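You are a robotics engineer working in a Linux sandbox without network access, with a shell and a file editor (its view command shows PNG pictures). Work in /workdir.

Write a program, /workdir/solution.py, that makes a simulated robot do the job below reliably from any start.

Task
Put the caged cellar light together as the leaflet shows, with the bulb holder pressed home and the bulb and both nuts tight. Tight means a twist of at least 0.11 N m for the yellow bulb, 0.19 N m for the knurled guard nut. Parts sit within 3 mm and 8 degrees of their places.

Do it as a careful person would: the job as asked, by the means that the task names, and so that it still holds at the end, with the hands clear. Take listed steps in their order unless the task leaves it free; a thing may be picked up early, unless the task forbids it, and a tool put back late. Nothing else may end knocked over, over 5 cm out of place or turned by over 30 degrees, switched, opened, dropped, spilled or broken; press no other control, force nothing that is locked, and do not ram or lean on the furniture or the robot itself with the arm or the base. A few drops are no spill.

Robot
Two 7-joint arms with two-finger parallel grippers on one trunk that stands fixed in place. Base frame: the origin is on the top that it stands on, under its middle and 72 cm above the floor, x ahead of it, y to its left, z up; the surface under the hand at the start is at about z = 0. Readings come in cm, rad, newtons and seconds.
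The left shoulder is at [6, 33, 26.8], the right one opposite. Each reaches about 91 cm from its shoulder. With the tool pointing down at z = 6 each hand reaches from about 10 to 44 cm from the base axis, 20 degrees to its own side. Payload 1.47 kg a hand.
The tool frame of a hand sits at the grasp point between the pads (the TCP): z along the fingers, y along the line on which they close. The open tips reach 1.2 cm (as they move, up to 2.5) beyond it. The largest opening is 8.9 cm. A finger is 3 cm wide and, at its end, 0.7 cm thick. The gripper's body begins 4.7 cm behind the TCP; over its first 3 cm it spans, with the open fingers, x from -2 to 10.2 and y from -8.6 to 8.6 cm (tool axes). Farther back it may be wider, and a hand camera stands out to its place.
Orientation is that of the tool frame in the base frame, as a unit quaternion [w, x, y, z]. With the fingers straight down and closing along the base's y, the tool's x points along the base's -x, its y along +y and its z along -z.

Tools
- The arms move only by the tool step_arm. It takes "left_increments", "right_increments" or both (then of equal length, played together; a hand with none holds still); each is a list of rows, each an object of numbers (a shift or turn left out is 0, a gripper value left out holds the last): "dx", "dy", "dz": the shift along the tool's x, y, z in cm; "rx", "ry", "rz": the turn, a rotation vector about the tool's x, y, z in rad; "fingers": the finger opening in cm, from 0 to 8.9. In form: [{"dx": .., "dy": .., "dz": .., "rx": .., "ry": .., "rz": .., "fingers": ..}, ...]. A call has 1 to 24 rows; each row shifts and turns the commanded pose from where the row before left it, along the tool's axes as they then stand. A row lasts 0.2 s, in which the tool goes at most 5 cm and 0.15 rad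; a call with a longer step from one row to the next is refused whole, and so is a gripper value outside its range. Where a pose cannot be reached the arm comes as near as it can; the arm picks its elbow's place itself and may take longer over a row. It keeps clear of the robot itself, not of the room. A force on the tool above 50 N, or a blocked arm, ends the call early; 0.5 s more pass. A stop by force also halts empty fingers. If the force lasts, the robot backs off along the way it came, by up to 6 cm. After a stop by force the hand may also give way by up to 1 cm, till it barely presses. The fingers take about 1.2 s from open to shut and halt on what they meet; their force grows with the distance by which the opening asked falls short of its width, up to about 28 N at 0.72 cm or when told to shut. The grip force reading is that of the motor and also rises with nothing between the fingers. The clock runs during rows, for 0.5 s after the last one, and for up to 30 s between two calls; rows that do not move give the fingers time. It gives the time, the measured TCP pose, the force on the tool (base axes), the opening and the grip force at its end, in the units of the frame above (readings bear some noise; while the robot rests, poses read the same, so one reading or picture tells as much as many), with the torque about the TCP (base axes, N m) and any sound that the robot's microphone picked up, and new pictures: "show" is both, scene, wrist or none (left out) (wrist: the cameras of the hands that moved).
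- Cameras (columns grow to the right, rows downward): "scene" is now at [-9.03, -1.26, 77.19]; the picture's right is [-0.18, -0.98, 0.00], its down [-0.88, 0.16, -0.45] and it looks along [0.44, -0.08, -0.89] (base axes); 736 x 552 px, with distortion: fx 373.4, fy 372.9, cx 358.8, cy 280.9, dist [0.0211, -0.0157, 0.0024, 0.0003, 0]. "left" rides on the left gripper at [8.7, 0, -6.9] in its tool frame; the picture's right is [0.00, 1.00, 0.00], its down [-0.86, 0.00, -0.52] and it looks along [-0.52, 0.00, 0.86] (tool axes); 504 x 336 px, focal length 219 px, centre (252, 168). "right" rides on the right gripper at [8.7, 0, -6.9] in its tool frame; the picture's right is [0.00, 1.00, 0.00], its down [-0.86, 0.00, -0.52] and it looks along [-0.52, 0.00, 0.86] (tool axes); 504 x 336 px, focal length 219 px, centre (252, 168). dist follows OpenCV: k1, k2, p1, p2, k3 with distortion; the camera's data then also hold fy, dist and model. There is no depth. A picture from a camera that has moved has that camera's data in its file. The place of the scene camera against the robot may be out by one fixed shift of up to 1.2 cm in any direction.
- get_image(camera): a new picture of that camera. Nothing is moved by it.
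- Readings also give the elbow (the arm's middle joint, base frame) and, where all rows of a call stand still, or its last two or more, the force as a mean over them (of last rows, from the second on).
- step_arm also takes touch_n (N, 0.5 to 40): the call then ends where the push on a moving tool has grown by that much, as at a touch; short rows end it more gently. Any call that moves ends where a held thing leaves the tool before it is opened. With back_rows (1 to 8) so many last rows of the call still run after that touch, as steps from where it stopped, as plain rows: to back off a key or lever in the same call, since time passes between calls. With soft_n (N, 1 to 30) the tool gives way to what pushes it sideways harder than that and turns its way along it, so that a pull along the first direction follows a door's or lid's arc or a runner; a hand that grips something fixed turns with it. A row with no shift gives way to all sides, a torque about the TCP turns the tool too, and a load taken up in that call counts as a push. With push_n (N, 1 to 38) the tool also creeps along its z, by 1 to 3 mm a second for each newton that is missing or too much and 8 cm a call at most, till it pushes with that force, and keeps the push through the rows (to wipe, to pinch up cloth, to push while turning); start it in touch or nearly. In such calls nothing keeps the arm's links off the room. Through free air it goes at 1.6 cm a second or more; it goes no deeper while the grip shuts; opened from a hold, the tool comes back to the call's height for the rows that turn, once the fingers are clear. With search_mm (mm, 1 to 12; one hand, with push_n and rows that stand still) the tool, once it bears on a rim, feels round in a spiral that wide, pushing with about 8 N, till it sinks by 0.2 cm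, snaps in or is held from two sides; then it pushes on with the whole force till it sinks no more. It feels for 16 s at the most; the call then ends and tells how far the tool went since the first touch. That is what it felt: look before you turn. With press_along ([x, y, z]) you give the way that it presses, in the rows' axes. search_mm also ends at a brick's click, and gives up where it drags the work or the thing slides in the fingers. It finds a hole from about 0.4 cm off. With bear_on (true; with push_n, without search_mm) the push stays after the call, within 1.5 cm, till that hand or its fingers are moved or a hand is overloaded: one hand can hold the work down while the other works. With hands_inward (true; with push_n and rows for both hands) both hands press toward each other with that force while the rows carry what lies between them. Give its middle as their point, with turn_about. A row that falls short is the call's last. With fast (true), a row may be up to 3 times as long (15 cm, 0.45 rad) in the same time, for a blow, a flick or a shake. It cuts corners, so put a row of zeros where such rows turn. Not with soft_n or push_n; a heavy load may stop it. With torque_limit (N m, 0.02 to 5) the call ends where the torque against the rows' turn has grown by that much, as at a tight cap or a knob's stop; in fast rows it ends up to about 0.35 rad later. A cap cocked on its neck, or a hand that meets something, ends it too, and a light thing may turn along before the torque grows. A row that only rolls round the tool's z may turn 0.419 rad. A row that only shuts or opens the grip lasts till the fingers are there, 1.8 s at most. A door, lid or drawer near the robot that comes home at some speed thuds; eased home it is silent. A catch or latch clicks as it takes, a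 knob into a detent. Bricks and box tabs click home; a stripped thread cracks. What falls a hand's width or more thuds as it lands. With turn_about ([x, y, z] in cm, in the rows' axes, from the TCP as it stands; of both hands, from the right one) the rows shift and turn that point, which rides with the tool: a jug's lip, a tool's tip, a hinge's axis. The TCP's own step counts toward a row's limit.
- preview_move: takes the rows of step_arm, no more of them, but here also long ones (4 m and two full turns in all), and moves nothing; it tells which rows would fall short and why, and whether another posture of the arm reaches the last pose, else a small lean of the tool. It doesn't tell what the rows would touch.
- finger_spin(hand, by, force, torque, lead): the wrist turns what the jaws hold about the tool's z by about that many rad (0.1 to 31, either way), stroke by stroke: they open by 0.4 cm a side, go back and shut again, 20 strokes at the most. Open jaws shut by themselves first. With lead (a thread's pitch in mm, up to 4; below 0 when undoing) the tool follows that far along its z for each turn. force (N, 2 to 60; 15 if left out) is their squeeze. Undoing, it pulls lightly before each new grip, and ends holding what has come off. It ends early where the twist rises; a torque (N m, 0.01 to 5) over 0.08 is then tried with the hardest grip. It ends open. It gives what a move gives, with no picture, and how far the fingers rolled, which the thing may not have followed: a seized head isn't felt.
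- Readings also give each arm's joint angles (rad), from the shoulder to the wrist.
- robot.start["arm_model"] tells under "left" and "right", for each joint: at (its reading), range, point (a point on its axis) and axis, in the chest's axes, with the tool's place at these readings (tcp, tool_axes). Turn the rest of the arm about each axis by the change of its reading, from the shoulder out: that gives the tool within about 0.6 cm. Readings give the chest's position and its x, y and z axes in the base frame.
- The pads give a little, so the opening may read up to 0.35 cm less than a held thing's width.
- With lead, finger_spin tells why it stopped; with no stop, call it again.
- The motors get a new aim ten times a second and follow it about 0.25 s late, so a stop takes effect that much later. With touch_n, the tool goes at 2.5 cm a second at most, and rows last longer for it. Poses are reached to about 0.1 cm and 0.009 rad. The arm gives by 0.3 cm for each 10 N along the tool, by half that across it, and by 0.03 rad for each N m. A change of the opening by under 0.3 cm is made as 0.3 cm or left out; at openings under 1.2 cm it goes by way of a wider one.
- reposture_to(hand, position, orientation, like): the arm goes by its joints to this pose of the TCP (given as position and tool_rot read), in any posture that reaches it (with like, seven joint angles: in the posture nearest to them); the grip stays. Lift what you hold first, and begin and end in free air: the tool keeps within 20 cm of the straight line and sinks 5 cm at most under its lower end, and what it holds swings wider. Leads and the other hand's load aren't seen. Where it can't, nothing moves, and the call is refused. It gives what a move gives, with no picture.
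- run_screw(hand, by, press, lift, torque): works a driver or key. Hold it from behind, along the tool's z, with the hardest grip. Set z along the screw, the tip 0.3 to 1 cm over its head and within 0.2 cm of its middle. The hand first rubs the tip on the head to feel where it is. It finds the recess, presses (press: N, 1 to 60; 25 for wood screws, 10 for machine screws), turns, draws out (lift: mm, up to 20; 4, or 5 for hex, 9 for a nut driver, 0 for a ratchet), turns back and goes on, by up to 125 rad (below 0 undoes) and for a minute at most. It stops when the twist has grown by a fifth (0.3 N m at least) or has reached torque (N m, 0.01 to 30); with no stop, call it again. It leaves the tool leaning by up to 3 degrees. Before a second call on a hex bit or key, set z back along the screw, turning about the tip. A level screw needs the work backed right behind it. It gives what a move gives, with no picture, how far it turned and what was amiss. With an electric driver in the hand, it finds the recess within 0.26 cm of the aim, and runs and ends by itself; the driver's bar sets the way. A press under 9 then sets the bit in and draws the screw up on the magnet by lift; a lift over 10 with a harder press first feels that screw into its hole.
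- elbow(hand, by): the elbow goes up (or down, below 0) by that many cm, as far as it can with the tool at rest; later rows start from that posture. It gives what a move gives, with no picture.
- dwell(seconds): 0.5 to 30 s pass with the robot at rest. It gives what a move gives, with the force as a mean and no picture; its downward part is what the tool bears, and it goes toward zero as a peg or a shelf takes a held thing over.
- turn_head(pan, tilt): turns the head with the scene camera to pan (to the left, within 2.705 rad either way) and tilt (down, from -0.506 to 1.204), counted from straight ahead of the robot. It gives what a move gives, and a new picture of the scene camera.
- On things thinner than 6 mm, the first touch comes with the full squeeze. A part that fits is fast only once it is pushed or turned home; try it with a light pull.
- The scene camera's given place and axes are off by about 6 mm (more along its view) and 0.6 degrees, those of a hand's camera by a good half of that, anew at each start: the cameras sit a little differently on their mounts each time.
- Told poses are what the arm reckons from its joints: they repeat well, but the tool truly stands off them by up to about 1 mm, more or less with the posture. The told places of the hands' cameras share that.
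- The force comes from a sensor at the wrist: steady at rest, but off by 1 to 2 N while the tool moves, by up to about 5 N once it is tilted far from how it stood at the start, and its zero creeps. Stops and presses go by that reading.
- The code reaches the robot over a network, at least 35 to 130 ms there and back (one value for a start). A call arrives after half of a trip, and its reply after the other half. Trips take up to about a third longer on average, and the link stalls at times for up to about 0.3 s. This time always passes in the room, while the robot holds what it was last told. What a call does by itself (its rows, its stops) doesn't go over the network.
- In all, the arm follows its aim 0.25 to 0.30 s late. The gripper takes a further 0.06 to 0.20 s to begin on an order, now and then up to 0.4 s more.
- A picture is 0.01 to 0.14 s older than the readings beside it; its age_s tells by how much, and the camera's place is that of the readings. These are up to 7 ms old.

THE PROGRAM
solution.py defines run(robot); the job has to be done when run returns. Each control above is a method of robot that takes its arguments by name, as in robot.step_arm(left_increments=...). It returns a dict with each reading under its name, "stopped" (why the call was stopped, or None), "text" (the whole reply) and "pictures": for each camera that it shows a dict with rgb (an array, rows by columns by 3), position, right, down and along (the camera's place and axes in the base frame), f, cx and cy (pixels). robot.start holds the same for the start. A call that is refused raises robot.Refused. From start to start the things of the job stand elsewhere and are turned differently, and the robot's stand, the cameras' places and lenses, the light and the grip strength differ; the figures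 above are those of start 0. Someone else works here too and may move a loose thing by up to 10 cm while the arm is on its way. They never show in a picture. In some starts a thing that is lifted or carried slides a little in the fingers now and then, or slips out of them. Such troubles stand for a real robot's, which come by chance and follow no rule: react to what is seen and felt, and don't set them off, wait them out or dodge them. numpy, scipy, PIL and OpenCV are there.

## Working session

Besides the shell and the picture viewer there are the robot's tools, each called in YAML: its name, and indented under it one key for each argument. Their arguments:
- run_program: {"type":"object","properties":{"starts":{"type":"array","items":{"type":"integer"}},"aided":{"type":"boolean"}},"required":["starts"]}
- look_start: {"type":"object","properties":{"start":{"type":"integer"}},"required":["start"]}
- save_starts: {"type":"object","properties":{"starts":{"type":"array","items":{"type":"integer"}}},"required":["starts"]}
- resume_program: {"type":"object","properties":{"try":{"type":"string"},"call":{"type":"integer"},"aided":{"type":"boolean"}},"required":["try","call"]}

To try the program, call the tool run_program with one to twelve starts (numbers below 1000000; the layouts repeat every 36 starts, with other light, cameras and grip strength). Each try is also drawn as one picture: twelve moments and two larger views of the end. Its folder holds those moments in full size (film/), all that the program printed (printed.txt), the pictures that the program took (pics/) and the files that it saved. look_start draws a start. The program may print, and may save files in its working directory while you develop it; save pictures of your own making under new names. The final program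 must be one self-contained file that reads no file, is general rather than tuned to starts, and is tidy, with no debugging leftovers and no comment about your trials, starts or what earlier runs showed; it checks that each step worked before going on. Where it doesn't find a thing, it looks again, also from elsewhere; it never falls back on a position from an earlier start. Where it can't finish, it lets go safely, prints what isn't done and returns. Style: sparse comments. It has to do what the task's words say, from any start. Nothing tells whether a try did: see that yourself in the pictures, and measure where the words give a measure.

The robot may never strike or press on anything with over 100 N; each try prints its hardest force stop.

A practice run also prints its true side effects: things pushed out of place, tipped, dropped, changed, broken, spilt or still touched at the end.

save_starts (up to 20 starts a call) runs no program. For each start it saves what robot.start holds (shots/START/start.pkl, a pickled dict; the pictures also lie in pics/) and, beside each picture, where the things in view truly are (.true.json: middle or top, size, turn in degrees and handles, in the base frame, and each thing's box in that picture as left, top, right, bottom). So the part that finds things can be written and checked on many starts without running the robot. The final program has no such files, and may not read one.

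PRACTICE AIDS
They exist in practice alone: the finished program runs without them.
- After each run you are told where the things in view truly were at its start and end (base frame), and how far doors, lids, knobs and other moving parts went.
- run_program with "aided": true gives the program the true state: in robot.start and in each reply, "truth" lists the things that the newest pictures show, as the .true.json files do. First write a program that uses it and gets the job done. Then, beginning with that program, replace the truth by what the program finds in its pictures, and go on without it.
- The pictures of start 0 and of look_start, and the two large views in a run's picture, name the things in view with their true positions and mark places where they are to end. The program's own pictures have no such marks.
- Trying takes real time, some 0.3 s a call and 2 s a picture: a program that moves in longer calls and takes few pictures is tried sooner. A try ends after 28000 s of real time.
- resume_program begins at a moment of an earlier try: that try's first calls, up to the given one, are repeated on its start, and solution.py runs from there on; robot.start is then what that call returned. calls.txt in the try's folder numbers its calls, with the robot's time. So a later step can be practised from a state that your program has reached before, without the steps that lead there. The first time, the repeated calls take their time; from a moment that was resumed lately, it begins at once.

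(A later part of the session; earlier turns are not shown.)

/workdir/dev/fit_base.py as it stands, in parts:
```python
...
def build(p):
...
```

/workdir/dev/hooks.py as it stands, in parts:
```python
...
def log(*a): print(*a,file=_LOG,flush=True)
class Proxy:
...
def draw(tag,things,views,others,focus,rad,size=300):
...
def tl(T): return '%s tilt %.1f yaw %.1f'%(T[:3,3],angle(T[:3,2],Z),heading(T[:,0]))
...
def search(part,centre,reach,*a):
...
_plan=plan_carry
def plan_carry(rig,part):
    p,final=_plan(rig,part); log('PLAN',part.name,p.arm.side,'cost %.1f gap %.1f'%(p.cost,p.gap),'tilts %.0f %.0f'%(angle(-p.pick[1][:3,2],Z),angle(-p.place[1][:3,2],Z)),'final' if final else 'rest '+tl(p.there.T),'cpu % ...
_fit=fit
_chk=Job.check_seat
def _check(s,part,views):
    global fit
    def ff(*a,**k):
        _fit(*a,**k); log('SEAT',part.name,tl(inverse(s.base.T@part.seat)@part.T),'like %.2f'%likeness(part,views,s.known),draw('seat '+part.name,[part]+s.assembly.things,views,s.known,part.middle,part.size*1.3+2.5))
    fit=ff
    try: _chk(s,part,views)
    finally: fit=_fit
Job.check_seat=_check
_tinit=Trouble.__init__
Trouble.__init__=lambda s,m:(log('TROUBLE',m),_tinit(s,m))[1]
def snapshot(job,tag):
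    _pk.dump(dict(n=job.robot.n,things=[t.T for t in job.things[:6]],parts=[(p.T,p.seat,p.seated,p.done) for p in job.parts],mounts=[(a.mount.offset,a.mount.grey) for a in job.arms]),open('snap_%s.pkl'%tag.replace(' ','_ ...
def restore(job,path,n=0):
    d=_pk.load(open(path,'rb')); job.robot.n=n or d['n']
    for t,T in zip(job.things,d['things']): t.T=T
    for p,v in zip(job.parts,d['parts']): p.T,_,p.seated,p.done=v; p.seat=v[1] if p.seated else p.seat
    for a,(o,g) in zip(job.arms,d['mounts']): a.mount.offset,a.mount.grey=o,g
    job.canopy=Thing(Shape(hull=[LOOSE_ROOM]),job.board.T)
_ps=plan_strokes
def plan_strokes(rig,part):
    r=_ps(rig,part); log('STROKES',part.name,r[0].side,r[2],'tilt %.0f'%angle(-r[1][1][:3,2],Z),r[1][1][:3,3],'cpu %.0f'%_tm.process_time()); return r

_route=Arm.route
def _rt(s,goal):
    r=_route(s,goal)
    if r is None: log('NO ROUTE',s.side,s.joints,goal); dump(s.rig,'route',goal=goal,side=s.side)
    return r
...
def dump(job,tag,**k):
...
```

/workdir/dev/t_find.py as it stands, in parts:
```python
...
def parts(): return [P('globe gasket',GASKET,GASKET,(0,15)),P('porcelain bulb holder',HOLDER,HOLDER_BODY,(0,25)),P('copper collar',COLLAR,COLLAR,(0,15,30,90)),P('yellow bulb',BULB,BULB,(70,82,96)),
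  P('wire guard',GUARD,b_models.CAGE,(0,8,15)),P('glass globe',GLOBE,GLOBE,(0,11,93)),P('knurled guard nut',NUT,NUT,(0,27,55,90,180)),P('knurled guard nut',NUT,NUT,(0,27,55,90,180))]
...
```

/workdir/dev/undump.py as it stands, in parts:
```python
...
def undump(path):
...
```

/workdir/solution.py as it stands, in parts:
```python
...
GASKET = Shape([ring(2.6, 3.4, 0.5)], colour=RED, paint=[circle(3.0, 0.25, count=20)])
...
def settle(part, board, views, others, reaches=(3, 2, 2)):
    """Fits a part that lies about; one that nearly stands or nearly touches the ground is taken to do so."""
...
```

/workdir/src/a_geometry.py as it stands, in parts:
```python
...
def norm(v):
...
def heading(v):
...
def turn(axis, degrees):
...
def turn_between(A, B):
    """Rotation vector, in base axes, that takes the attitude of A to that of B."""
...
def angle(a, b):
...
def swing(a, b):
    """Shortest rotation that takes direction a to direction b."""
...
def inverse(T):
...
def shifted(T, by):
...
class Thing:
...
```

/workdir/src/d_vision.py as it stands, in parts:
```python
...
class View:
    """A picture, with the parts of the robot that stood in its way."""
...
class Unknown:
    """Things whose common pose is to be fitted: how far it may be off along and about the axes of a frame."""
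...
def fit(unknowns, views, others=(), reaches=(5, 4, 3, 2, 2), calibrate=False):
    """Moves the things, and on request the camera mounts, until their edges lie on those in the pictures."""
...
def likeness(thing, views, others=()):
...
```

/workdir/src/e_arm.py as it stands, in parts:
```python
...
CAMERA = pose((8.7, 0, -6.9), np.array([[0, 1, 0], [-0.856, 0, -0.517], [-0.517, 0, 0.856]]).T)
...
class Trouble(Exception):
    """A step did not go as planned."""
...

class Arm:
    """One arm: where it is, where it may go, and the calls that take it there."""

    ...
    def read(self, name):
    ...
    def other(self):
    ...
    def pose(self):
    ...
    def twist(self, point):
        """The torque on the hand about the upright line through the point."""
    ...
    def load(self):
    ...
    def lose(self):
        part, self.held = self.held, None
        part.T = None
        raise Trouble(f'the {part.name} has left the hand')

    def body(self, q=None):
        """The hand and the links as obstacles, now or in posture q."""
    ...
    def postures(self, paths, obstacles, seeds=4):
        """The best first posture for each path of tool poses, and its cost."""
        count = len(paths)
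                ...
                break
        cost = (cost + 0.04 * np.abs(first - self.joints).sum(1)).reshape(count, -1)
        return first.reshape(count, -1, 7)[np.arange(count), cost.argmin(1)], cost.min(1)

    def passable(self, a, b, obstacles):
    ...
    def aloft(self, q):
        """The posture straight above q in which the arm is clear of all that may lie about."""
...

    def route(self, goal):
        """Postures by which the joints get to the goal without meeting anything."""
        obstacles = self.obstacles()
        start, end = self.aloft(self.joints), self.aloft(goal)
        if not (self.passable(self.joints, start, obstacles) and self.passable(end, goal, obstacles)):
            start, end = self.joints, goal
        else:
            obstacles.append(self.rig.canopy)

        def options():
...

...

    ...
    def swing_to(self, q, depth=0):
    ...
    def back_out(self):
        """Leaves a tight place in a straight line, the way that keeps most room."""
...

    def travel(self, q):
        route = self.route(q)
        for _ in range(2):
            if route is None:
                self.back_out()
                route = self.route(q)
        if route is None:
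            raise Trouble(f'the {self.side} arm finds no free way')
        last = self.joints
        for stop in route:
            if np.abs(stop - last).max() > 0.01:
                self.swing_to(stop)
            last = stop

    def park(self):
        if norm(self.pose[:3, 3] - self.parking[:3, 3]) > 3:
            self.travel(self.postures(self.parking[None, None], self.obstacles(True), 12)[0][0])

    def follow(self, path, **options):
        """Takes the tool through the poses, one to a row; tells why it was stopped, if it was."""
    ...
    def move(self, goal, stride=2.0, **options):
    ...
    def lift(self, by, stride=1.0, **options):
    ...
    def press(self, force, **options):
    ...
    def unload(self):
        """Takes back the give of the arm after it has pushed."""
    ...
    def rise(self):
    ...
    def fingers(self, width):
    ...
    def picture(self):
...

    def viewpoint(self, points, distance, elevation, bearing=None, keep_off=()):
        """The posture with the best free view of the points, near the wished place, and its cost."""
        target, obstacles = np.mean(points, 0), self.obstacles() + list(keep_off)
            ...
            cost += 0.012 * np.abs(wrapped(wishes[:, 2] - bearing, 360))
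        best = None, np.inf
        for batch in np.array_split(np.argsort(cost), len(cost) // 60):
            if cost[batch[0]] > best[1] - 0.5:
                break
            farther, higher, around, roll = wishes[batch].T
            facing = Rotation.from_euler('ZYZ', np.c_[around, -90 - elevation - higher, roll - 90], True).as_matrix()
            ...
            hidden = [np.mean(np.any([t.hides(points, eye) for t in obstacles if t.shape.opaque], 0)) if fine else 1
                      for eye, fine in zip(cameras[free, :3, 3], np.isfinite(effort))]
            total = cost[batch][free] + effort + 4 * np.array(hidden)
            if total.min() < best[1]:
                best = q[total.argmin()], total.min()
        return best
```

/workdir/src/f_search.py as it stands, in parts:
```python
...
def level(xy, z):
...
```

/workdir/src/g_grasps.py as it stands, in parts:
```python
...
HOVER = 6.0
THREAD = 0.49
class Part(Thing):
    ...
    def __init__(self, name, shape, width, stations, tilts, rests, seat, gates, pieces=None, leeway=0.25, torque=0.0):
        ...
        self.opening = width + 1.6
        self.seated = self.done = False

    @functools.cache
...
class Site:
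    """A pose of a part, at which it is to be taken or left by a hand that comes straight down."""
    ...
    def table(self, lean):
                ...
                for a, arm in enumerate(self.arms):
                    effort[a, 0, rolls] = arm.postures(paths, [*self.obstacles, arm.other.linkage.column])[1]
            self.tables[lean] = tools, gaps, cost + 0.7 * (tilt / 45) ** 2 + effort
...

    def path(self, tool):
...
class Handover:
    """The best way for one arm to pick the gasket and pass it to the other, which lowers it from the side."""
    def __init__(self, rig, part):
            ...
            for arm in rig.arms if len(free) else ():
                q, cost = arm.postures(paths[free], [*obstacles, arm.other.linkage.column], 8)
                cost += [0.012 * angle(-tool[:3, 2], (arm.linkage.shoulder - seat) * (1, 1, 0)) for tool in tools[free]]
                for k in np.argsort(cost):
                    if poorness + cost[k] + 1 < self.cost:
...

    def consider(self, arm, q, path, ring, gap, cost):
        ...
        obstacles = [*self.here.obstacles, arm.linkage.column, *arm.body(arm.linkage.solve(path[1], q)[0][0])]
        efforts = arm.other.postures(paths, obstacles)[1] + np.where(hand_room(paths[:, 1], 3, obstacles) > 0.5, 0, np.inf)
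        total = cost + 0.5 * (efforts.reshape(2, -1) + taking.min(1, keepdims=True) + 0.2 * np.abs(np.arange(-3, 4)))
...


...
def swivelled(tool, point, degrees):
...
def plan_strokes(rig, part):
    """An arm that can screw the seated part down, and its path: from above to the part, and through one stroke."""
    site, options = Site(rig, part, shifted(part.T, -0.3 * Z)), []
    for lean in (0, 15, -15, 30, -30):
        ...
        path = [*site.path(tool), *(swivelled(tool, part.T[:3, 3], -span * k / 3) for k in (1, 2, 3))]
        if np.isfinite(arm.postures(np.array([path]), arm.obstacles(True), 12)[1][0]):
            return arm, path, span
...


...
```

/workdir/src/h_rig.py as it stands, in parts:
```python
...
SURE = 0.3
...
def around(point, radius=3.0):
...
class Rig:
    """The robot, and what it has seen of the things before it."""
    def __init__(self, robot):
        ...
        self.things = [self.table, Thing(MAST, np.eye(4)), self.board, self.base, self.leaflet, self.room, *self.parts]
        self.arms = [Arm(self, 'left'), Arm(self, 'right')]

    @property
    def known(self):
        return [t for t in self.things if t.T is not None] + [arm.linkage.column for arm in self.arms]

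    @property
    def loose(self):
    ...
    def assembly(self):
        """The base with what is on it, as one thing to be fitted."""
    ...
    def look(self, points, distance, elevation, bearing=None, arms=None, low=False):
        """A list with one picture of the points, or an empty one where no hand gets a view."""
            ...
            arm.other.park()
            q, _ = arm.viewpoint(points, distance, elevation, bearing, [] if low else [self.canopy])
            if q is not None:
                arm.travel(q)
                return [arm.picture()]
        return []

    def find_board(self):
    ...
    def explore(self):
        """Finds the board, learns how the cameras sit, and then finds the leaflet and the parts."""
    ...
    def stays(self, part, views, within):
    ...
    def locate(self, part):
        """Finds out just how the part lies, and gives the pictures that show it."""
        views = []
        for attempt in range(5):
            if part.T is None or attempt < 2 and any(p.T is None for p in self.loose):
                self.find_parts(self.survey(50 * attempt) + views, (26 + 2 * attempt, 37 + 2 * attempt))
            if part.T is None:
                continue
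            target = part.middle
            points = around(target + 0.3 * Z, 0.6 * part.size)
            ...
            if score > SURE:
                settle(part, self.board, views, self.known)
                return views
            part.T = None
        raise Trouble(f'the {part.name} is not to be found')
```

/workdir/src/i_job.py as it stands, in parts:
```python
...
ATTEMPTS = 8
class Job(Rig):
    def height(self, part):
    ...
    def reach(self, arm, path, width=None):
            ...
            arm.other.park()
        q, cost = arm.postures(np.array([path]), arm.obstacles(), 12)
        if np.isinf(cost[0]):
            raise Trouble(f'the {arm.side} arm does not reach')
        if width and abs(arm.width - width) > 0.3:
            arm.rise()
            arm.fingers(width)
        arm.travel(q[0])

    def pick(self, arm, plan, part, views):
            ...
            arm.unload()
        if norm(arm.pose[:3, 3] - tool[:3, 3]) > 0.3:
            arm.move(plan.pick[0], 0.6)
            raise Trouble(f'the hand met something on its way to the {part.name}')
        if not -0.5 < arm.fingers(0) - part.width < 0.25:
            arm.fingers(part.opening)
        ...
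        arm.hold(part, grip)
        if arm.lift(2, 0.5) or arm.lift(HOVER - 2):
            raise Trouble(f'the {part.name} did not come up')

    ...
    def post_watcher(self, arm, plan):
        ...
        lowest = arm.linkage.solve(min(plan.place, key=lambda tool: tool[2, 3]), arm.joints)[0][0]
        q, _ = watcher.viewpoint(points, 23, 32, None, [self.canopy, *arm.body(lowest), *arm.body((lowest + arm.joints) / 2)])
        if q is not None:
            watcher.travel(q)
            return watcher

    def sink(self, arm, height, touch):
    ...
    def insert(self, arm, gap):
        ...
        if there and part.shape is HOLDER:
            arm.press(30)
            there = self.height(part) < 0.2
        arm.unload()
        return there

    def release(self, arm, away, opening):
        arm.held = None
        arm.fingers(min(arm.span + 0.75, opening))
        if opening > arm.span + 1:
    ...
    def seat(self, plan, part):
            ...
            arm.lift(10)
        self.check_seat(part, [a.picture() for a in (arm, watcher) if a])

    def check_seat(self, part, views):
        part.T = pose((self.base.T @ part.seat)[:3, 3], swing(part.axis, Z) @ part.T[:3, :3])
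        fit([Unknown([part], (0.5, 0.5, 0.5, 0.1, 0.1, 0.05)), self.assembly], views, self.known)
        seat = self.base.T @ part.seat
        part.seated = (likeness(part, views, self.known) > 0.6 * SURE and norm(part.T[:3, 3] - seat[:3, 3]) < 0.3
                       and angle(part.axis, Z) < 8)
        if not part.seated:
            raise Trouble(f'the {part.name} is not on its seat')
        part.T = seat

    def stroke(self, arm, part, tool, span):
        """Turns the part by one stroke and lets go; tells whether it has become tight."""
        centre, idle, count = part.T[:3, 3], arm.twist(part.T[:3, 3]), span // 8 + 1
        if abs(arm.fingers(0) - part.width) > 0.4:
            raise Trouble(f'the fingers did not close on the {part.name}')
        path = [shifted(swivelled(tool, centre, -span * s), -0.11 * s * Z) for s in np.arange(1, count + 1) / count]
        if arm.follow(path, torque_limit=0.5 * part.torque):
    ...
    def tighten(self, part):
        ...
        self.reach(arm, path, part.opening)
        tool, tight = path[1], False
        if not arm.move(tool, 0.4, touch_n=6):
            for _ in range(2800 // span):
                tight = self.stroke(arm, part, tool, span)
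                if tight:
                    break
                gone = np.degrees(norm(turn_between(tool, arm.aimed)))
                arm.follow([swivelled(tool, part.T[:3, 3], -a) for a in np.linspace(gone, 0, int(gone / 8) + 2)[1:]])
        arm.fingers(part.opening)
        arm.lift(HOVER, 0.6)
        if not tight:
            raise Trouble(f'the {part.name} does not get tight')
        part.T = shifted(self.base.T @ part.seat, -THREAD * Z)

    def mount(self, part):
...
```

```bash
cd /workdir && grep -v "step_a\|repost" runs/040_start21/log.txt | head -24 | cut -c1-200; ls runs/040_start21/pics | head -12; cat runs/040_start21/pics/$(ls runs/040_start21/pics | head -1); sed -n 1,16p runs/040_start21/log.txt | cut -c1-120
```

```text
TROUBLE the guard was put down again and again
search guard 2 [36.13  8.78  1.28] tilt 0.6 yaw -0.0 0.44
LOCATED guard [36.16  8.79  1.1 ] tilt 0.1 yaw 0.1 like 0.52 o001 cpu 8
PLAN guard left cost 1.1 gap 0.0 tilts 0 0 final cpu 9
TROUBLE the fingers did not close on the guard
search guard 12 [33.48  7.4   1.4 ] tilt 0.5 yaw -3.4 0.48
search guard 2 [33.49  7.38  1.35] tilt 0.3 yaw -3.2 0.46
LOCATED guard [33.44  7.34  1.1 ] tilt 0.1 yaw -3.3 like 0.56 o002 cpu 17
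PLAN guard left cost 1.1 gap 0.0 tilts 0 0 final cpu 17
TROUBLE the guard has left the hand
search guard (26, 37) [33.59  7.27  1.51] tilt 0.2 yaw 3.2 0.42
FOUND 
    guard [33.59  7.27  1.51] tilt 0.2 yaw 3.2 
    left nut [ 22.63 -42.83   0.14] tilt 2.2 yaw 119.9 
    right nut [ 37.5  -40.62   1.29] tilt 1.3 yaw -60.2 cpu 49
search guard 2 [33.56  7.23  1.36] tilt 0.1 yaw 3.2 0.45
LOCATED guard [33.6  7.2  1.1] tilt 0.1 yaw 3.2 like 0.54 o003 cpu 54
PLAN guard right cost 1.2 gap 0.0 tilts 0 0 final cpu 55
SIGHT guard rel [ 0.1  -0.18 13.24] tilt 0.2 yaw 0.9 grip [-0.06  0.   14.47] 0.3 like [0.44 0.5 ] base [ 31.29 -11.13   0.02] -2.6 [0.38 0.4 ] o004
SIGHT guard rel [ 0.06 -0.06 11.31] tilt 0.2 yaw 0.8 grip [-0.05  0.04 14.48] 0.3 like [0.49 0.52] base [ 31.28 -11.11   0.02] -2.6 [0.41 0.43] o005
SIGHT guard rel [-0.11 -0.06  1.91] tilt 0.4 yaw 0.6 grip [-0.06  0.04 14.45] 0.5 like [0.46 0.43] base [ 31.33 -11.11   0.02] -2.4 [0.44 0.36] o006
SEAT guard [-0.    0.1   0.03] tilt 0.0 yaw 0.6 like 0.46 o007
SNAP guard call 388
TROUBLE the left nut was put down again and again
348_right.json
348_right.png
352_left.json
352_left.png
354_left.json
354_left.png
356_left.json
356_left.png
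359_left.json
359_left.png
366_left.json
366_left.png
{"position": [50.83, -27.46, 21.95], "right": [-0.6437, -0.7653, -0.0039], "down": [-0.1612, 0.1306, 0.9783], "along": [-0.7482, 0.6303, -0.2074], "f": 218.9, "cx": 252.0, "cy": 168.0, "age_s": 0.034}TROUBLE the guard was put down again and again
  #302 t603 repost r   [ 28.   -50.    38.02] F [-0.2  0.6  0.4] Tz 0.020 w 1.2 
  #303 t605 repost l   [33.71  8.09 23.99] F [ 0.4 -1.1 -1. ] Tz 0.010 w 7.56 
  #305 t609 repost l   [34.59  0.44 22.99] F [ 0.7 -1.1 -1.1] Tz 0.050 w 7.56 
  #307 t612 repost l   [37.58 17.61 23.04] F [-0.1 -0.3 -0.3] Tz -0.010 w 7.56 
search guard 2 [36.13  8.78  1.28] tilt 0.6 yaw -0.0 0.44
LOCATED guard [36.16  8.79  1.1 ] tilt 0.1 yaw 0.1 like 0.52 o001 cpu 8
PLAN guard left cost 1.1 gap 0.0 tilts 0 0 final cpu 9
  #309 t619 step_a l 1  [37.58 17.58 23.04] F [ 0.  -0.2 -0.6] Tz -0.020 w 3.76 
  #310 t620 repost l   [36.14  8.86 21.5 ] F [ 0.5 -1.  -0.8] Tz -0.010 w 3.76 
  #312 t623 step_a l 8 {'touch_n': 6} [36.17  8.84 16.6 ] F [ 0.  -0.7 -0.8] Tz -0.010 w 3.76 
  #313 t624 step_a l 4 {'touch_n': 5} [36.2   8.81 15.47] F [ 0.1 -1.  -0.7] Tz 0.000 w 3.76 
  #314 t626 step_a l 1  [36.2   8.82 15.46] F [ 0.1 -1.  -0.5] Tz 0.000 w 0.0 
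  #315 t628 step_a l 1  [36.19  8.82 15.46] F [ 0.2 -0.9 -0.8] Tz 0.000 w 3.8 
  #316 t630 step_a l 10 {'touch_n': 8} [36.13  8.87 21.53] F [ 0.4 -1.1 -0.8] Tz -0.010 w 3.8 
TROUBLE the fingers did not close on the guard
```

```bash
cd /workdir && ls runs/039_start21/pics | tr '\n' ' ' | cut -c1-600; echo; grep -v "step_a\|repost" runs/039_start21/log.txt | tail -12 | cut -c1-150; grep -n "#3[01][0-9]" runs/039_start21/log.txt | cut -c1-100
```

```text
292_left.json 292_left.png 301_right.json 301_right.png 306_right.json 306_right.png 311_right.json 311_right.png 318_left.json 318_left.png 328_left.json 328_left.png 329_right.json 329_right.png 331_left.json 331_left.png 332_right.json 332_right.png 335_left.json 335_left.png 336_right.json 336_right.png 346_left.json 346_left.png 347_right.json 347_right.png 350_left.json 350_left.png 352_left.json 352_left.png 354_left.json 354_left.png 357_left.json 357_left.png 

TROUBLE the fingers did not close on the guard
Traceback (most recent call last):
  File "solution.py", line 1976, in run
    if not part.seated: (job.mount_gasket if part.shape is GASKET else job.mount)(part); snapshot(job,part.name)
                        ~~~~~~~~~~~~~~~~~~~~~~~~~~~~~~~~~~~~~~~~~~~~~~~~~~~~~~~~~^^^^^^
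  File "solution.py", line 1836, in mount
    self.pick(plan.arm, plan, part, views)
    ~~~~~~~~~^^^^^^^^^^^^^^^^^^^^^^^^^^^^^
  File "solution.py", line 1662, in pick
    raise Trouble(f'the fingers did not close on the {part.name}')
<run_path>.Trouble: the fingers did not close on the guard

49:  #302 t602 repost r   [ 27.99 -50.03  38.04] F [-0.6  0.6  0.2] Tz 0.020 w 1.2 
50:  #303 t604 repost l   [33.73  8.14 24.05] F [ 0.4 -1.3 -0.9] Tz 0.020 w 7.56 
51:  #305 t607 repost l   [34.57  0.43 23.06] F [ 0.6 -0.9 -1.3] Tz 0.060 w 7.56 
52:  #307 t610 repost l   [37.52 17.53 22.98] F [-0.7 -0.3  0.1] Tz 0.020 w 7.56 
56:  #309 t616 step_a l 1  [37.52 17.52 22.97] F [ 0.  -0.2 -0.5] Tz -0.020 w 3.76 
57:  #310 t617 repost l   [36.09  8.78 21.41] F [ 0.3 -1.4 -0.9] Tz 0.000 w 3.76 
58:  #312 t620 step_a l 8 {'touch_n': 6} [36.1   8.79 16.64] F [ 0.4 -1.  -0.9] Tz 0.000 w 3.76 
59:  #313 t622 step_a l 4 {'touch_n': 5} [36.16  8.76 15.48] F [ 0.4 -1.1 -0.6] Tz 0.000 w 3.76 
60:  #314 t623 step_a l 1  [36.16  8.76 15.48] F [ 0.3 -1.1 -0.8] Tz 0.000 w 0.0 
62:  #315 t625 step_a l 1  [36.16  8.76 15.47] F [ 0.3 -1.1 -0.8] Tz 0.000 w 3.8 
```

```bash
cd /workdir && cat > /tmp/t.py <<'EOF'
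import sys,time,json; sys.path.insert(0,'/workdir/dev')
from undump import *
from PIL import Image
job,d=undump('/workdir/runs/040_start21/dump_route_630.pkl')
g=job.parts[5]; g.seated=False; job.parts[6].T=None
def view(n,w):
    j=json.load(open(f'/workdir/runs/039_start21/pics/{n}_left.json')); j['rgb']=np.array(Image.open(f'/workdir/runs/039_start21/pics/{n}_left.png'))[...,:3]
    T=pose(j['position'],np.array([j['right'],j['down'],j['along']]).T)
    return View(j,job.arms[0].mount,T@inverse(CAMERA),w,[])
v=view(357,3.76); print(v.tool[:3,3])
for p,yaw in (((36.16,8.79,1.1),0.1),((33.44,7.34,1.1),-3.3)):
    g.T=pose(p,turn(Z,yaw)); o=[t for t in job.known if t is not g]
    th=Thing(g.shape,g.T); print('raw',likeness(th,[v],o)); fit([Unknown([th],(0.4,0.4,0.2,0.05,0.05,0.05))],[v],o,(5,3,2)); print(th.T[:3,3],likeness(th,[v],o),job.stays(g,[v],0.3))
g.T=pose((36.16,8.79,1.1)); t=time.time(); T,s=search(g,g.middle,11,job.board,[v],job.known); print(T[:3,3],s,time.time()-t)
EOF
export OMP_NUM_THREADS=1 OPENBLAS_NUM_THREADS=1; python /tmp/t.py
```

```text
[36.1   8.72 21.46]
raw 0.5296570160258006
[36.13  8.81  1.26] 0.613588025689917 True
raw 0.09702589777652856
[33.59  7.13  1.35] 0.11260991942126052 False
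[36.14  8.81  1.31] 0.5213082005097619 1.1166465282440186
```

```bash
cd /workdir && python - <<'EOF'
import re
def sub(path, old, new, count=1):
    t=open(path).read()
    assert t.count(old)>=1, (path, old)
    assert count!=1 or t.count(old)==1, (path, old, t.count(old))
    open(path,'w').write(t.replace(old,new))
E='src/e_arm.py'; G='src/g_grasps.py'; H='src/h_rig.py'; I='src/i_job.py'
sub(E,'''class Arm:
''','''def ranked(postures, costs):
    """The postures that are of use and differ from each other, the best first."""
    kept = []
    for k in np.argsort(costs):
        if np.isfinite(costs[k]) and all(np.abs(postures[k] - q).max() > 0.5 for q in kept):
            kept.append(postures[k])
    return kept


class Arm:
''')
sub(E,'''        part, self.held = self.held, None
        part.T = None
''','''        part, self.held = self.held, None
        part.T, part.left_at = None, part.middle
''')
sub(E,'''        """The best first posture for each path of tool poses, and its cost."""''','''        """For each path of tool poses, some first postures and the cost of following it from them."""''')
sub(E,'''        cost = (cost + 0.04 * np.abs(first - self.joints).sum(1)).reshape(count, -1)
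        return first.reshape(count, -1, 7)[np.arange(count), cost.argmin(1)], cost.min(1)
''','''        cost += 0.04 * np.abs(first - self.joints).sum(1) + self.rig.whims(len(cost))
        return first.reshape(count, -1, 7), cost.reshape(count, -1)

    def efforts(self, paths, obstacles, seeds=4):
        return self.postures(paths, obstacles, seeds)[1].min(1)

    def postures_for(self, path, obstacles):
        q, cost = self.postures(np.array([path]), obstacles, 12)
        return ranked(q[0], cost[0])
''')
sub(E,'''    def route(self, goal):
        """Postures by which the joints get to the goal without meeting anything."""
        obstacles = self.obstacles()
        start, end = self.aloft(self.joints), self.aloft(goal)
        if not (self.passable(self.joints, start, obstacles) and self.passable(end, goal, obstacles)):
            start, end = self.joints, goal
        else:
            obstacles.append(self.rig.canopy)
''','''    def route(self, goal, high):
        """Postures by which the joints get to the goal without meeting anything."""
        start, end, obstacles = self.joints, goal, self.obstacles()
        if high:
            start, end = self.aloft(start), self.aloft(end)
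            if not (self.passable(self.joints, start, obstacles) and self.passable(goal, end, obstacles)):
                return
            obstacles.append(self.rig.canopy)
''')
sub(E,'''    def travel(self, q):
        route = self.route(q)
        for _ in range(2):
            if route is None:
                self.back_out()
                route = self.route(q)
        if route is None:
            raise Trouble(f'the {self.side} arm finds no free way')
        last = self.joints
        for stop in route:
            if np.abs(stop - last).max() > 0.01:
                self.swing_to(stop)
            last = stop

    def park(self):
        if norm(self.pose[:3, 3] - self.parking[:3, 3]) > 3:
            self.travel(self.postures(self.parking[None, None], self.obstacles(True), 12)[0][0])
''','''    def travel(self, goals):
        """Goes to the first of the postures to which there is a free way, high over the work if there is one."""
        for attempt in range(3 * bool(goals)):
            if attempt:
                self.back_out()
            for high, goal in itertools.product((True, False), goals[:3]):
                route = self.route(goal, high)
                if route:
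                    for last, stop in zip([self.joints, *route], route):
                        if np.abs(stop - last).max() > 0.01:
                            self.swing_to(stop)
                    return
        raise Trouble(f'the {self.side} arm finds no free way')

    def park(self):
        if norm(self.pose[:3, 3] - self.parking[:3, 3]) > 3:
            self.travel(self.postures_for([self.parking], self.obstacles(True)))
''')
sub(E,'''    def viewpoint(self, points, distance, elevation, bearing=None, keep_off=()):
        """The posture with the best free view of the points, near the wished place, and its cost."""''','''    def viewpoints(self, points, distance, elevation, bearing=None, keep_off=()):
        """The postures with the best free view of the points from near the wished place."""''')
sub(E,'''        best = None, np.inf
        for batch in np.array_split(np.argsort(cost), len(cost) // 60):
            if cost[batch[0]] > best[1] - 0.5:
                break
''','''        found, totals = [], []
        for batch in np.array_split(np.argsort(cost), len(cost) // 60):
            if cost[batch[0]] > min(totals, default=np.inf) - 0.5:
                break
''')
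sub(E,'''                      for eye, fine in zip(cameras[free, :3, 3], np.isfinite(effort))]
            total = cost[batch][free] + effort + 4 * np.array(hidden)
            if total.min() < best[1]:
                best = q[total.argmin()], total.min()
        return best''','''                      for eye, fine in zip(cameras[free, :3, 3], np.isfinite(effort).any(1))]
            found += list(q[np.arange(len(q)), effort.argmin(1)])
            totals += list(cost[batch][free] + effort.min(1) + 4 * np.array(hidden))
        return ranked(found, totals)''')
sub(G,'''        self.seated = self.done = False
''','''        self.seated, self.done, self.left_at = False, False, None
''')
sub(G,"arm.postures(paths, [*self.obstacles, arm.other.linkage.column])[1]","arm.efforts(paths, [*self.obstacles, arm.other.linkage.column])")
sub(G,'''                q, cost = arm.postures(paths[free], [*obstacles, arm.other.linkage.column], 8)
''','''                q, cost = arm.postures(paths[free], [*obstacles, arm.other.linkage.column], 8)
                q, cost = q[np.arange(len(q)), cost.argmin(1)], cost.min(1)
''')
sub(G,"arm.other.postures(paths, obstacles)[1] +","arm.other.efforts(paths, obstacles) +")
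sub(G,"    site, options = Site(rig, part, shifted(part.T, -0.3 * Z)), []","    site, options = Site(rig, part, shifted(rig.base.T @ part.seat, -0.3 * Z)), []")
sub(G,"if np.isfinite(arm.postures(np.array([path]), arm.obstacles(True), 12)[1][0]):","if arm.postures_for(path, arm.obstacles(True)):")
sub(H,'''        self.arms = [Arm(self, 'left'), Arm(self, 'right')]
''','''        self.arms = [Arm(self, 'left'), Arm(self, 'right')]
        self.failures, self.chance = 0, np.random.default_rng(0)

    def whims(self, count):
        """Chance additions to costs, so that a step that keeps failing is tried in other ways."""
        return 0.8 * max(self.failures - 1, 0) * self.chance.random(count)
''')
sub(H,'''            q, _ = arm.viewpoint(points, distance, elevation, bearing, [] if low else [self.canopy])
            if q is not None:
                arm.travel(q)
                return [arm.picture()]
        return []
''','''            with contextlib.suppress(Trouble):
                arm.travel(arm.viewpoints(points, distance, elevation, bearing, [] if low else [self.canopy]))
                return [arm.picture()]
        return []

    def look_twice(self, target, radius, distance, elevation):
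        views = self.look(around(target, radius), distance, elevation)
        bearing = heading(views[0].eye - target) if views else 180
        return views + self.look(around(target, radius), distance, elevation, bearing + 90)
''')
sub(H,'''        views = []
        for attempt in range(5):
''','''        views = []
        if part.T is None and part.left_at is not None:
            views = self.look_twice(level(part.left_at[:2], 2.0), 6, 28, 62)
            T, score = search(part, part.left_at, 13, self.board, views, self.known)
            part.T = T if score > SURE else None
        for attempt in range(5):
''')
sub(I,'''        q, cost = arm.postures(np.array([path]), arm.obstacles(), 12)
        if np.isinf(cost[0]):
            raise Trouble(f'the {arm.side} arm does not reach')
        if width and abs(arm.width - width) > 0.3:
            arm.rise()
            arm.fingers(width)
        arm.travel(q[0])
''','''        if width and abs(arm.width - width) > 0.3:
            arm.rise()
            arm.fingers(width)
        arm.travel(arm.postures_for(path, arm.obstacles()))
''')
sub(I,'''        if norm(arm.pose[:3, 3] - tool[:3, 3]) > 0.3:
            arm.move(plan.pick[0], 0.6)
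            raise Trouble(f'the hand met something on its way to the {part.name}')
''','''        if norm(arm.pose[:3, 3] - tool[:3, 3]) > 0.3 or not (self.failures > 1 or self.stays(part, [arm.picture()], 0.5)):
            arm.move(plan.pick[0], 0.6)
            raise Trouble(f'the hand did not come round the {part.name}')
''')
sub(I,'''        if arm.lift(2, 0.5) or arm.lift(HOVER - 2):
''','''        if arm.lift(2, 0.5, touch_n=12) or arm.lift(HOVER - 2):
''')
sub(I,'''        q, _ = watcher.viewpoint(points, 23, 32, None, [self.canopy, *arm.body(lowest), *arm.body((lowest + arm.joints) / 2)])
        if q is not None:
            watcher.travel(q)
            return watcher
''','''        in_use = [self.canopy, *arm.body(lowest), *arm.body((lowest + arm.joints) / 2)]
        with contextlib.suppress(Trouble):
            watcher.travel(watcher.viewpoints(points, 23, 32, None, in_use))
            return watcher
''')
sub(I,'''    def release(self, arm, away, opening):
        arm.held = None
''','''    def release(self, arm, away, opening):
        arm.held.left_at, arm.held = arm.held.middle, None
''')
sub(I,'''        self.check_seat(part, [a.picture() for a in (arm, watcher) if a])

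    def check_seat(self, part, views):
        part.T = pose((self.base.T @ part.seat)[:3, 3], swing(part.axis, Z) @ part.T[:3, :3])
        fit([Unknown([part], (0.5, 0.5, 0.5, 0.1, 0.1, 0.05)), self.assembly], views, self.known)
        seat = self.base.T @ part.seat
        part.seated = (likeness(part, views, self.known) > 0.6 * SURE and norm(part.T[:3, 3] - seat[:3, 3]) < 0.3
                       and angle(part.axis, Z) < 8)
        if not part.seated:
            raise Trouble(f'the {part.name} is not on its seat')
        part.T = seat
''','''        if not self.inspect(part, [a.picture() for a in (arm, watcher) if a]):
            raise Trouble(f'the {part.name} is not on its seat')

    def inspect(self, part, views=None, sunk=0.0):
        """Finds out whether the part is on its seat, or screwed in below it; `sunk` is how far it is thought to be."""
        part.seated, part.T = False, shifted(self.base.T @ part.seat, -sunk * Z)
        views = views or self.look_twice(part.middle, part.size, 17 + 1.5 * part.size, 35)
        fit([self.assembly], views, self.known, (8, 6, 4, 3))
        part.T = shifted(self.base.T @ part.seat, -sunk * Z)
        fit([Unknown([part], (0.5, 0.5, 0.5, 0.1, 0.1, 0.05)), self.assembly], views, self.known)
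        seat = shifted(self.base.T @ part.seat, np.clip(self.height(part), -THREAD * bool(part.torque), 0) * Z)
        if likeness(part, views, self.known) < 0.6 * SURE:
            part.T = None
        elif norm(part.T[:3, 3] - seat[:3, 3]) < 0.3 and angle(part.axis, Z) < 8:
            part.T, part.seated = seat, True
        return part.seated
''')
sub(I,'''        if not tight:
            raise Trouble(f'the {part.name} does not get tight')
        part.T = shifted(self.base.T @ part.seat, -THREAD * Z)
''','''        if not (self.inspect(part, sunk=THREAD) and tight and self.height(part) < -0.5 * THREAD):
            raise Trouble(f'the {part.name} does not get tight')
''')
sub(I,'''        tool, tight = path[1], False
        if not arm.move(tool, 0.4, touch_n=6):
            for _ in range(2800 // span):
                tight = self.stroke(arm, part, tool, span)
                if tight:
                    break
''','''        tool, tight = path[1], False
        if not arm.move(tool, 0.4, touch_n=6):
            for _ in range(2800 // span):
                if abs(arm.fingers(0) - part.width) > 0.4:
                    break
                tight = self.stroke(arm, part, tool, span)
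                if tight:
                    break
''')
sub(I,'''        if abs(arm.fingers(0) - part.width) > 0.4:
            raise Trouble(f'the fingers did not close on the {part.name}')
        path = [shifted(swiv''','''        path = [shifted(swiv''')
sub(I,'''        centre, idle, count = part.T[:3, 3], arm.twist(part.T[:3, 3]), span // 8 + 1
''','''        centre, count = part.T[:3, 3], span // 8 + 1
''')
EOF
grep -n "def stroke" -A 36 src/i_job.py; sed -n 1,16p src/a_geometry.py
```

```text
181:    def stroke(self, arm, part, tool, span):
182-        """Turns the part by one stroke and lets go; tells whether it has become tight."""
183-        centre, count = part.T[:3, 3], span // 8 + 1
184-        path = [shifted(swivelled(tool, centre, -span * s), -0.11 * s * Z) for s in np.arange(1, count + 1) / count]
185-        if arm.follow(path, torque_limit=0.5 * part.torque):
186-            while (arm.twist(centre) - idle < 1.6 * part.torque
187-                   and np.degrees(norm(turn_between(tool, arm.aimed))) < span):
188-                if arm.follow([swivelled(arm.aimed, centre, -1.5)]):
189-                    break
190-        twist = arm.twist(centre)
191-        arm.fingers(part.width + 0.8)
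192-        return twist - arm.twist(centre) > 1.4 * part.torque
193-
194-    def tighten(self, part):
195-        arm, path, span = plan_strokes(self, part)
196-        self.reach(arm, path, part.opening)
197-        tool, tight = path[1], False
198-        if not arm.move(tool, 0.4, touch_n=6):
199-            for _ in range(2800 // span):
200-                if abs(arm.fingers(0) - part.width) > 0.4:
201-                    break
202-                tight = self.stroke(arm, part, tool, span)
203-                if tight:
204-                    break
205-                gone = np.degrees(norm(turn_between(tool, arm.aimed)))
206-                arm.follow([swivelled(tool, part.T[:3, 3], -a) for a in np.linspace(gone, 0, int(gone / 8) + 2)[1:]])
207-        arm.fingers(part.opening)
208-        arm.lift(HOVER, 0.6)
209-        if not (self.inspect(part, sunk=THREAD) and tight and self.height(part) < -0.5 * THREAD):
210-            raise Trouble(f'the {part.name} does not get tight')
211-
212-    def mount(self, part):
213-        views = self.locate(part)
214-        plan, final = plan_carry(self, part)
215-        try:
216-            self.pick(plan.arm, plan, part, views)
217-            if final:
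"""Assembles the caged cellar light: holder, collar, bulb, gasket, globe, guard and two nuts.

Lengths are in cm. Poses are 4x4 matrices in the base frame. Every part has its z along its
axis, pointing up as it stands in the finished light, and its origin in its lowest face.
"""
import functools
import itertools
import math

import cv2
import numpy as np
from scipy.spatial.transform import Rotation

X, Y, Z = LEVEL = np.eye(3)
```

```bash
cd /workdir && python - <<'EOF'
def sub(path, old, new, count=1):
    t=open(path).read()
    assert t.count(old)==1, (path, old, t.count(old))
    open(path,'w').write(t.replace(old,new))
E='src/e_arm.py'; G='src/g_grasps.py'; H='src/h_rig.py'; I='src/i_job.py'
sub('src/a_geometry.py','import functools\n','import contextlib\nimport functools\n')
t=open(I).read(); a=t.index('    def stroke(')
t=t[:a]+'''    def stroke(self, arm, part, tool, span):
        """Turns the part by one stroke and lets go; tells whether it has become tight."""
        centre, idle, count = part.T[:3, 3], arm.twist(part.T[:3, 3]), span // 8 + 1
        if abs(arm.fingers(0) - part.width) > 0.4:
            raise Trouble(f'the fingers did not close on the {part.name}')
        path = [shifted(swivelled(tool, centre, -span * s), -0.11 * s * Z) for s in np.arange(1, count + 1) / count]
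        if arm.follow(path, torque_limit=0.5 * part.torque):
            while (arm.twist(centre) - idle < 1.6 * part.torque
                   and np.degrees(norm(turn_between(tool, arm.aimed))) < span):
                if arm.follow([swivelled(arm.aimed, centre, -1.5)]):
                    break
        twist = arm.twist(centre)
        arm.fingers(part.width + 0.8)
        return twist - arm.twist(centre) > 1.4 * part.torque

    def screw(self, arm, part, tool, span):
        for _ in range(2800 // span):
            if self.stroke(arm, part, tool, span):
                return True
            gone = np.degrees(norm(turn_between(tool, arm.aimed)))
            arm.follow([swivelled(tool, part.T[:3, 3], -a) for a in np.linspace(gone, 0, int(gone / 8) + 2)[1:]])

    def tighten(self, part):
        arm, path, span = plan_strokes(self, part)
        self.reach(arm, path, part.opening)
        tight = False
        with contextlib.suppress(Trouble):
            tight = not arm.move(path[1], 0.4, touch_n=6) and self.screw(arm, part, path[1], span)
        arm.fingers(part.opening)
        arm.lift(HOVER, 0.6)
        part.left_at = part.middle
        if not (self.inspect(part, sunk=THREAD) and tight and self.height(part) < -0.5 * THREAD):
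            raise Trouble(f'the {part.name} does not get tight')

    def put_back(self, arm, path):
        """Puts down what the hand may hold: where the path ends, or else right below."""
        if arm.held:
            with contextlib.suppress(Trouble):
                self.set_down(arm, path)
        if arm.held:
            arm.lift(-arm.pose[2, 3], 0.5, touch_n=5)
            arm.unload()
            self.release(arm, HOVER * Z, arm.held.opening)

    def mount(self, part):
        views = self.locate(part)
        plan, final = plan_carry(self, part)
        try:
            self.pick(plan.arm, plan, part, views)
            if final:
                self.reach(plan.arm, plan.place)
                self.seat(plan, part)
            else:
                self.set_down(plan.arm, plan.place)
        finally:
            self.put_back(plan.arm, plan.pick)

    def mount_gasket(self, part):
        views = self.locate(part)
        plan = Handover(self, part)
        try:
            self.pick(plan.giver, plan, part, views)
            self.reach(plan.giver, plan.offer[::-1])
            self.sight(plan.giver)
            self.pass_on(plan.giver, plan.ring, plan.place, part.THICKNESS)
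            self.seat(plan, part)
        finally:
            if plan.arm.held:
                with contextlib.suppress(Trouble):
                    self.pass_on(plan.arm, plan.ring, plan.offer, part.width)
            self.put_back(plan.arm, plan.place[:2])
            self.put_back(plan.giver, plan.pick)

    def found_seated(self, part):
        """Whether a part that has left the hand over its seat turns out to be on it."""
        seat = self.base.T @ part.seat
        return part.left_at is not None and norm(part.left_at[:2] - seat[:2, 3]) < 3 and self.inspect(part)

    def complete(self, part):
        """Mounts the part and, if it is to be tight, tightens it; a step that fails is begun again."""
        part.done, self.failures, reason = False, 0, f'the {part.name} cannot be turned the right way up'
        for arm in self.arms:
            arm.caution = 0.0
        for _ in range(ATTEMPTS):
            try:
                if not (part.seated or self.found_seated(part)):
                    self.mount_gasket(part) if part.shape is GASKET else self.mount(part)
                if part.seated:
                    if part.torque:
                        self.tighten(part)
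                    part.done = True
                    return
            except Trouble as trouble:
                self.failures, reason = self.failures + 1, str(trouble)
        raise Trouble(reason)


def run(robot):
    job = Job(robot)
    try:
        job.explore()
        # The second nut may take load off the first, which is therefore tightened once more.
        for part in [*job.parts, job.parts[-2]]:
            job.complete(part)
    except Trouble as trouble:
        print(f'Stopped because {trouble}. Not done:', ', '.join(part.name for part in job.parts if not part.done))
    for arm in job.arms:
        with contextlib.suppress(Trouble):
            arm.park()
'''
open(I,'w').write(t)
sub(I,'''            arm.press(30)
            there = self.height(part) < 0.2
''','''            arm.press(30)
            if 'snap' not in self.state['text']:
                arm.press(38)
            there = self.height(part) < 0.2
''')
sub(H,'''                settle(part, self.board, views, self.known)
                return views
''','''                settle(part, self.board, views, self.known)
                part.left_at = None
                return views
''')
D='dev/hooks.py'
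t=open(D).read(); a=t.index('_fit=fit'); b=t.index('_tinit=')
t=t[:a]+'''_fit=fit
_chk=Job.inspect
def _check(s,part,views=None,sunk=0.0):
    global fit
    def ff(u,views,*a,**k):
        _fit(u,views,*a,**k)
        if len(u)==2: log('SEAT',part.name,tl(inverse(s.base.T@part.seat)@part.T),'like %.2f'%likeness(part,views,s.known),len(views),'base',s.base.T[:3,3],'%.1f'%heading(s.base.T[:,0]),draw('seat '+part.name,[part]+s.assembly.things,views,s.known,part.middle,part.size*1.3+2.5))
    fit=ff
    try: return _chk(s,part,views,sunk)
    finally: fit=_fit
Job.inspect=_check
_TR=[]
_stays=Rig.stays
def _st(s,part,views,within):
    r=_stays(s,part,views,within)
    if not r or within==0.5: log('STAYS',part.name,within,r,'%.2f'%likeness(part,views,s.known),'' if r else draw('stays '+part.name,[part],views,s.known,part.middle,part.size*1.5+2))
    return r
Rig.stays=_st
_stroke=Job.stroke
def _sk(s,arm,part,tool,span):
    r=_stroke(s,arm,part,tool,span); part.strokes=getattr(part,'strokes',0)+1
    if r: log('TIGHT',part.name,'after',part.strokes,'strokes of',span)
    return r
Job.stroke=_sk
'''+t[b:]
t=t.replace("(log('TROUBLE',m),_tinit(s,m))[1]","(log('TROUBLE',m),_TR.append(m),_tinit(s,m))[2]")
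t=t.replace('''def _rt(s,goal):
    r=_route(s,goal)
    if r is None: log('NO ROUTE',s.side,s.joints,goal); dump(s.rig,'route',goal=goal,side=s.side)''','''def _rt(s,goal,high):
    r=_route(s,goal,high)
    if r is None: log('NO ROUTE',s.side,high,s.joints,goal); dump(s.rig,'route',goal=goal,side=s.side)''')
t=t.replace('''def plan_carry(rig,part):
    p,final=_plan''','''def plan_carry(rig,part):
    dump(rig,'plan',part=rig.parts.index(part))
    p,final=_plan''')
t+='''_complete=Job.complete
def _cp(s,part):
    _complete(s,part); snapshot(s,part.name)
Job.complete=_cp
_explore=Rig.explore
def _ex(s):
    _explore(s); log('BOARD',tl(s.board.T),'base',tl(s.base.T),'leaflet',s.leaflet.T is not None,[a.mount.offset*(1,1,1,57,57,57) for a in s.arms]); snapshot(s,'explored')
Rig.explore=_ex
_run=run
def run(robot):
    p=Proxy(robot)
    try: _run(p)
    except Exception: log(_tb.format_exc()); print('EXC',_tb.format_exc()[-200:])
    log('END cpu %.0f'%_tm.process_time()); print('calls',p.n,'cpu %.0f'%_tm.process_time(),'troubles',len(_TR))
'''
open(D,'w').write(t)
EOF
cat > dev/sum.sh <<'EOF'
#!/bin/bash
# sum.sh RUN [pattern]: short logs
for d in /workdir/runs/$1_start*; do echo "== ${d##*/}"; grep -E "${2:-TROUBLE|NO ROUTE|REFUSED|Error|END|TIGHT}" $d/log.txt | cut -c1-${3:-170}; done
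EOF
chmod +x dev/sum.sh
python dev/build.py dev/hooks.py && python -c "import solution" && python -m pyflakes solution.py 2>/dev/null | head; rm -f log.txt
```

```text
(no output)
```

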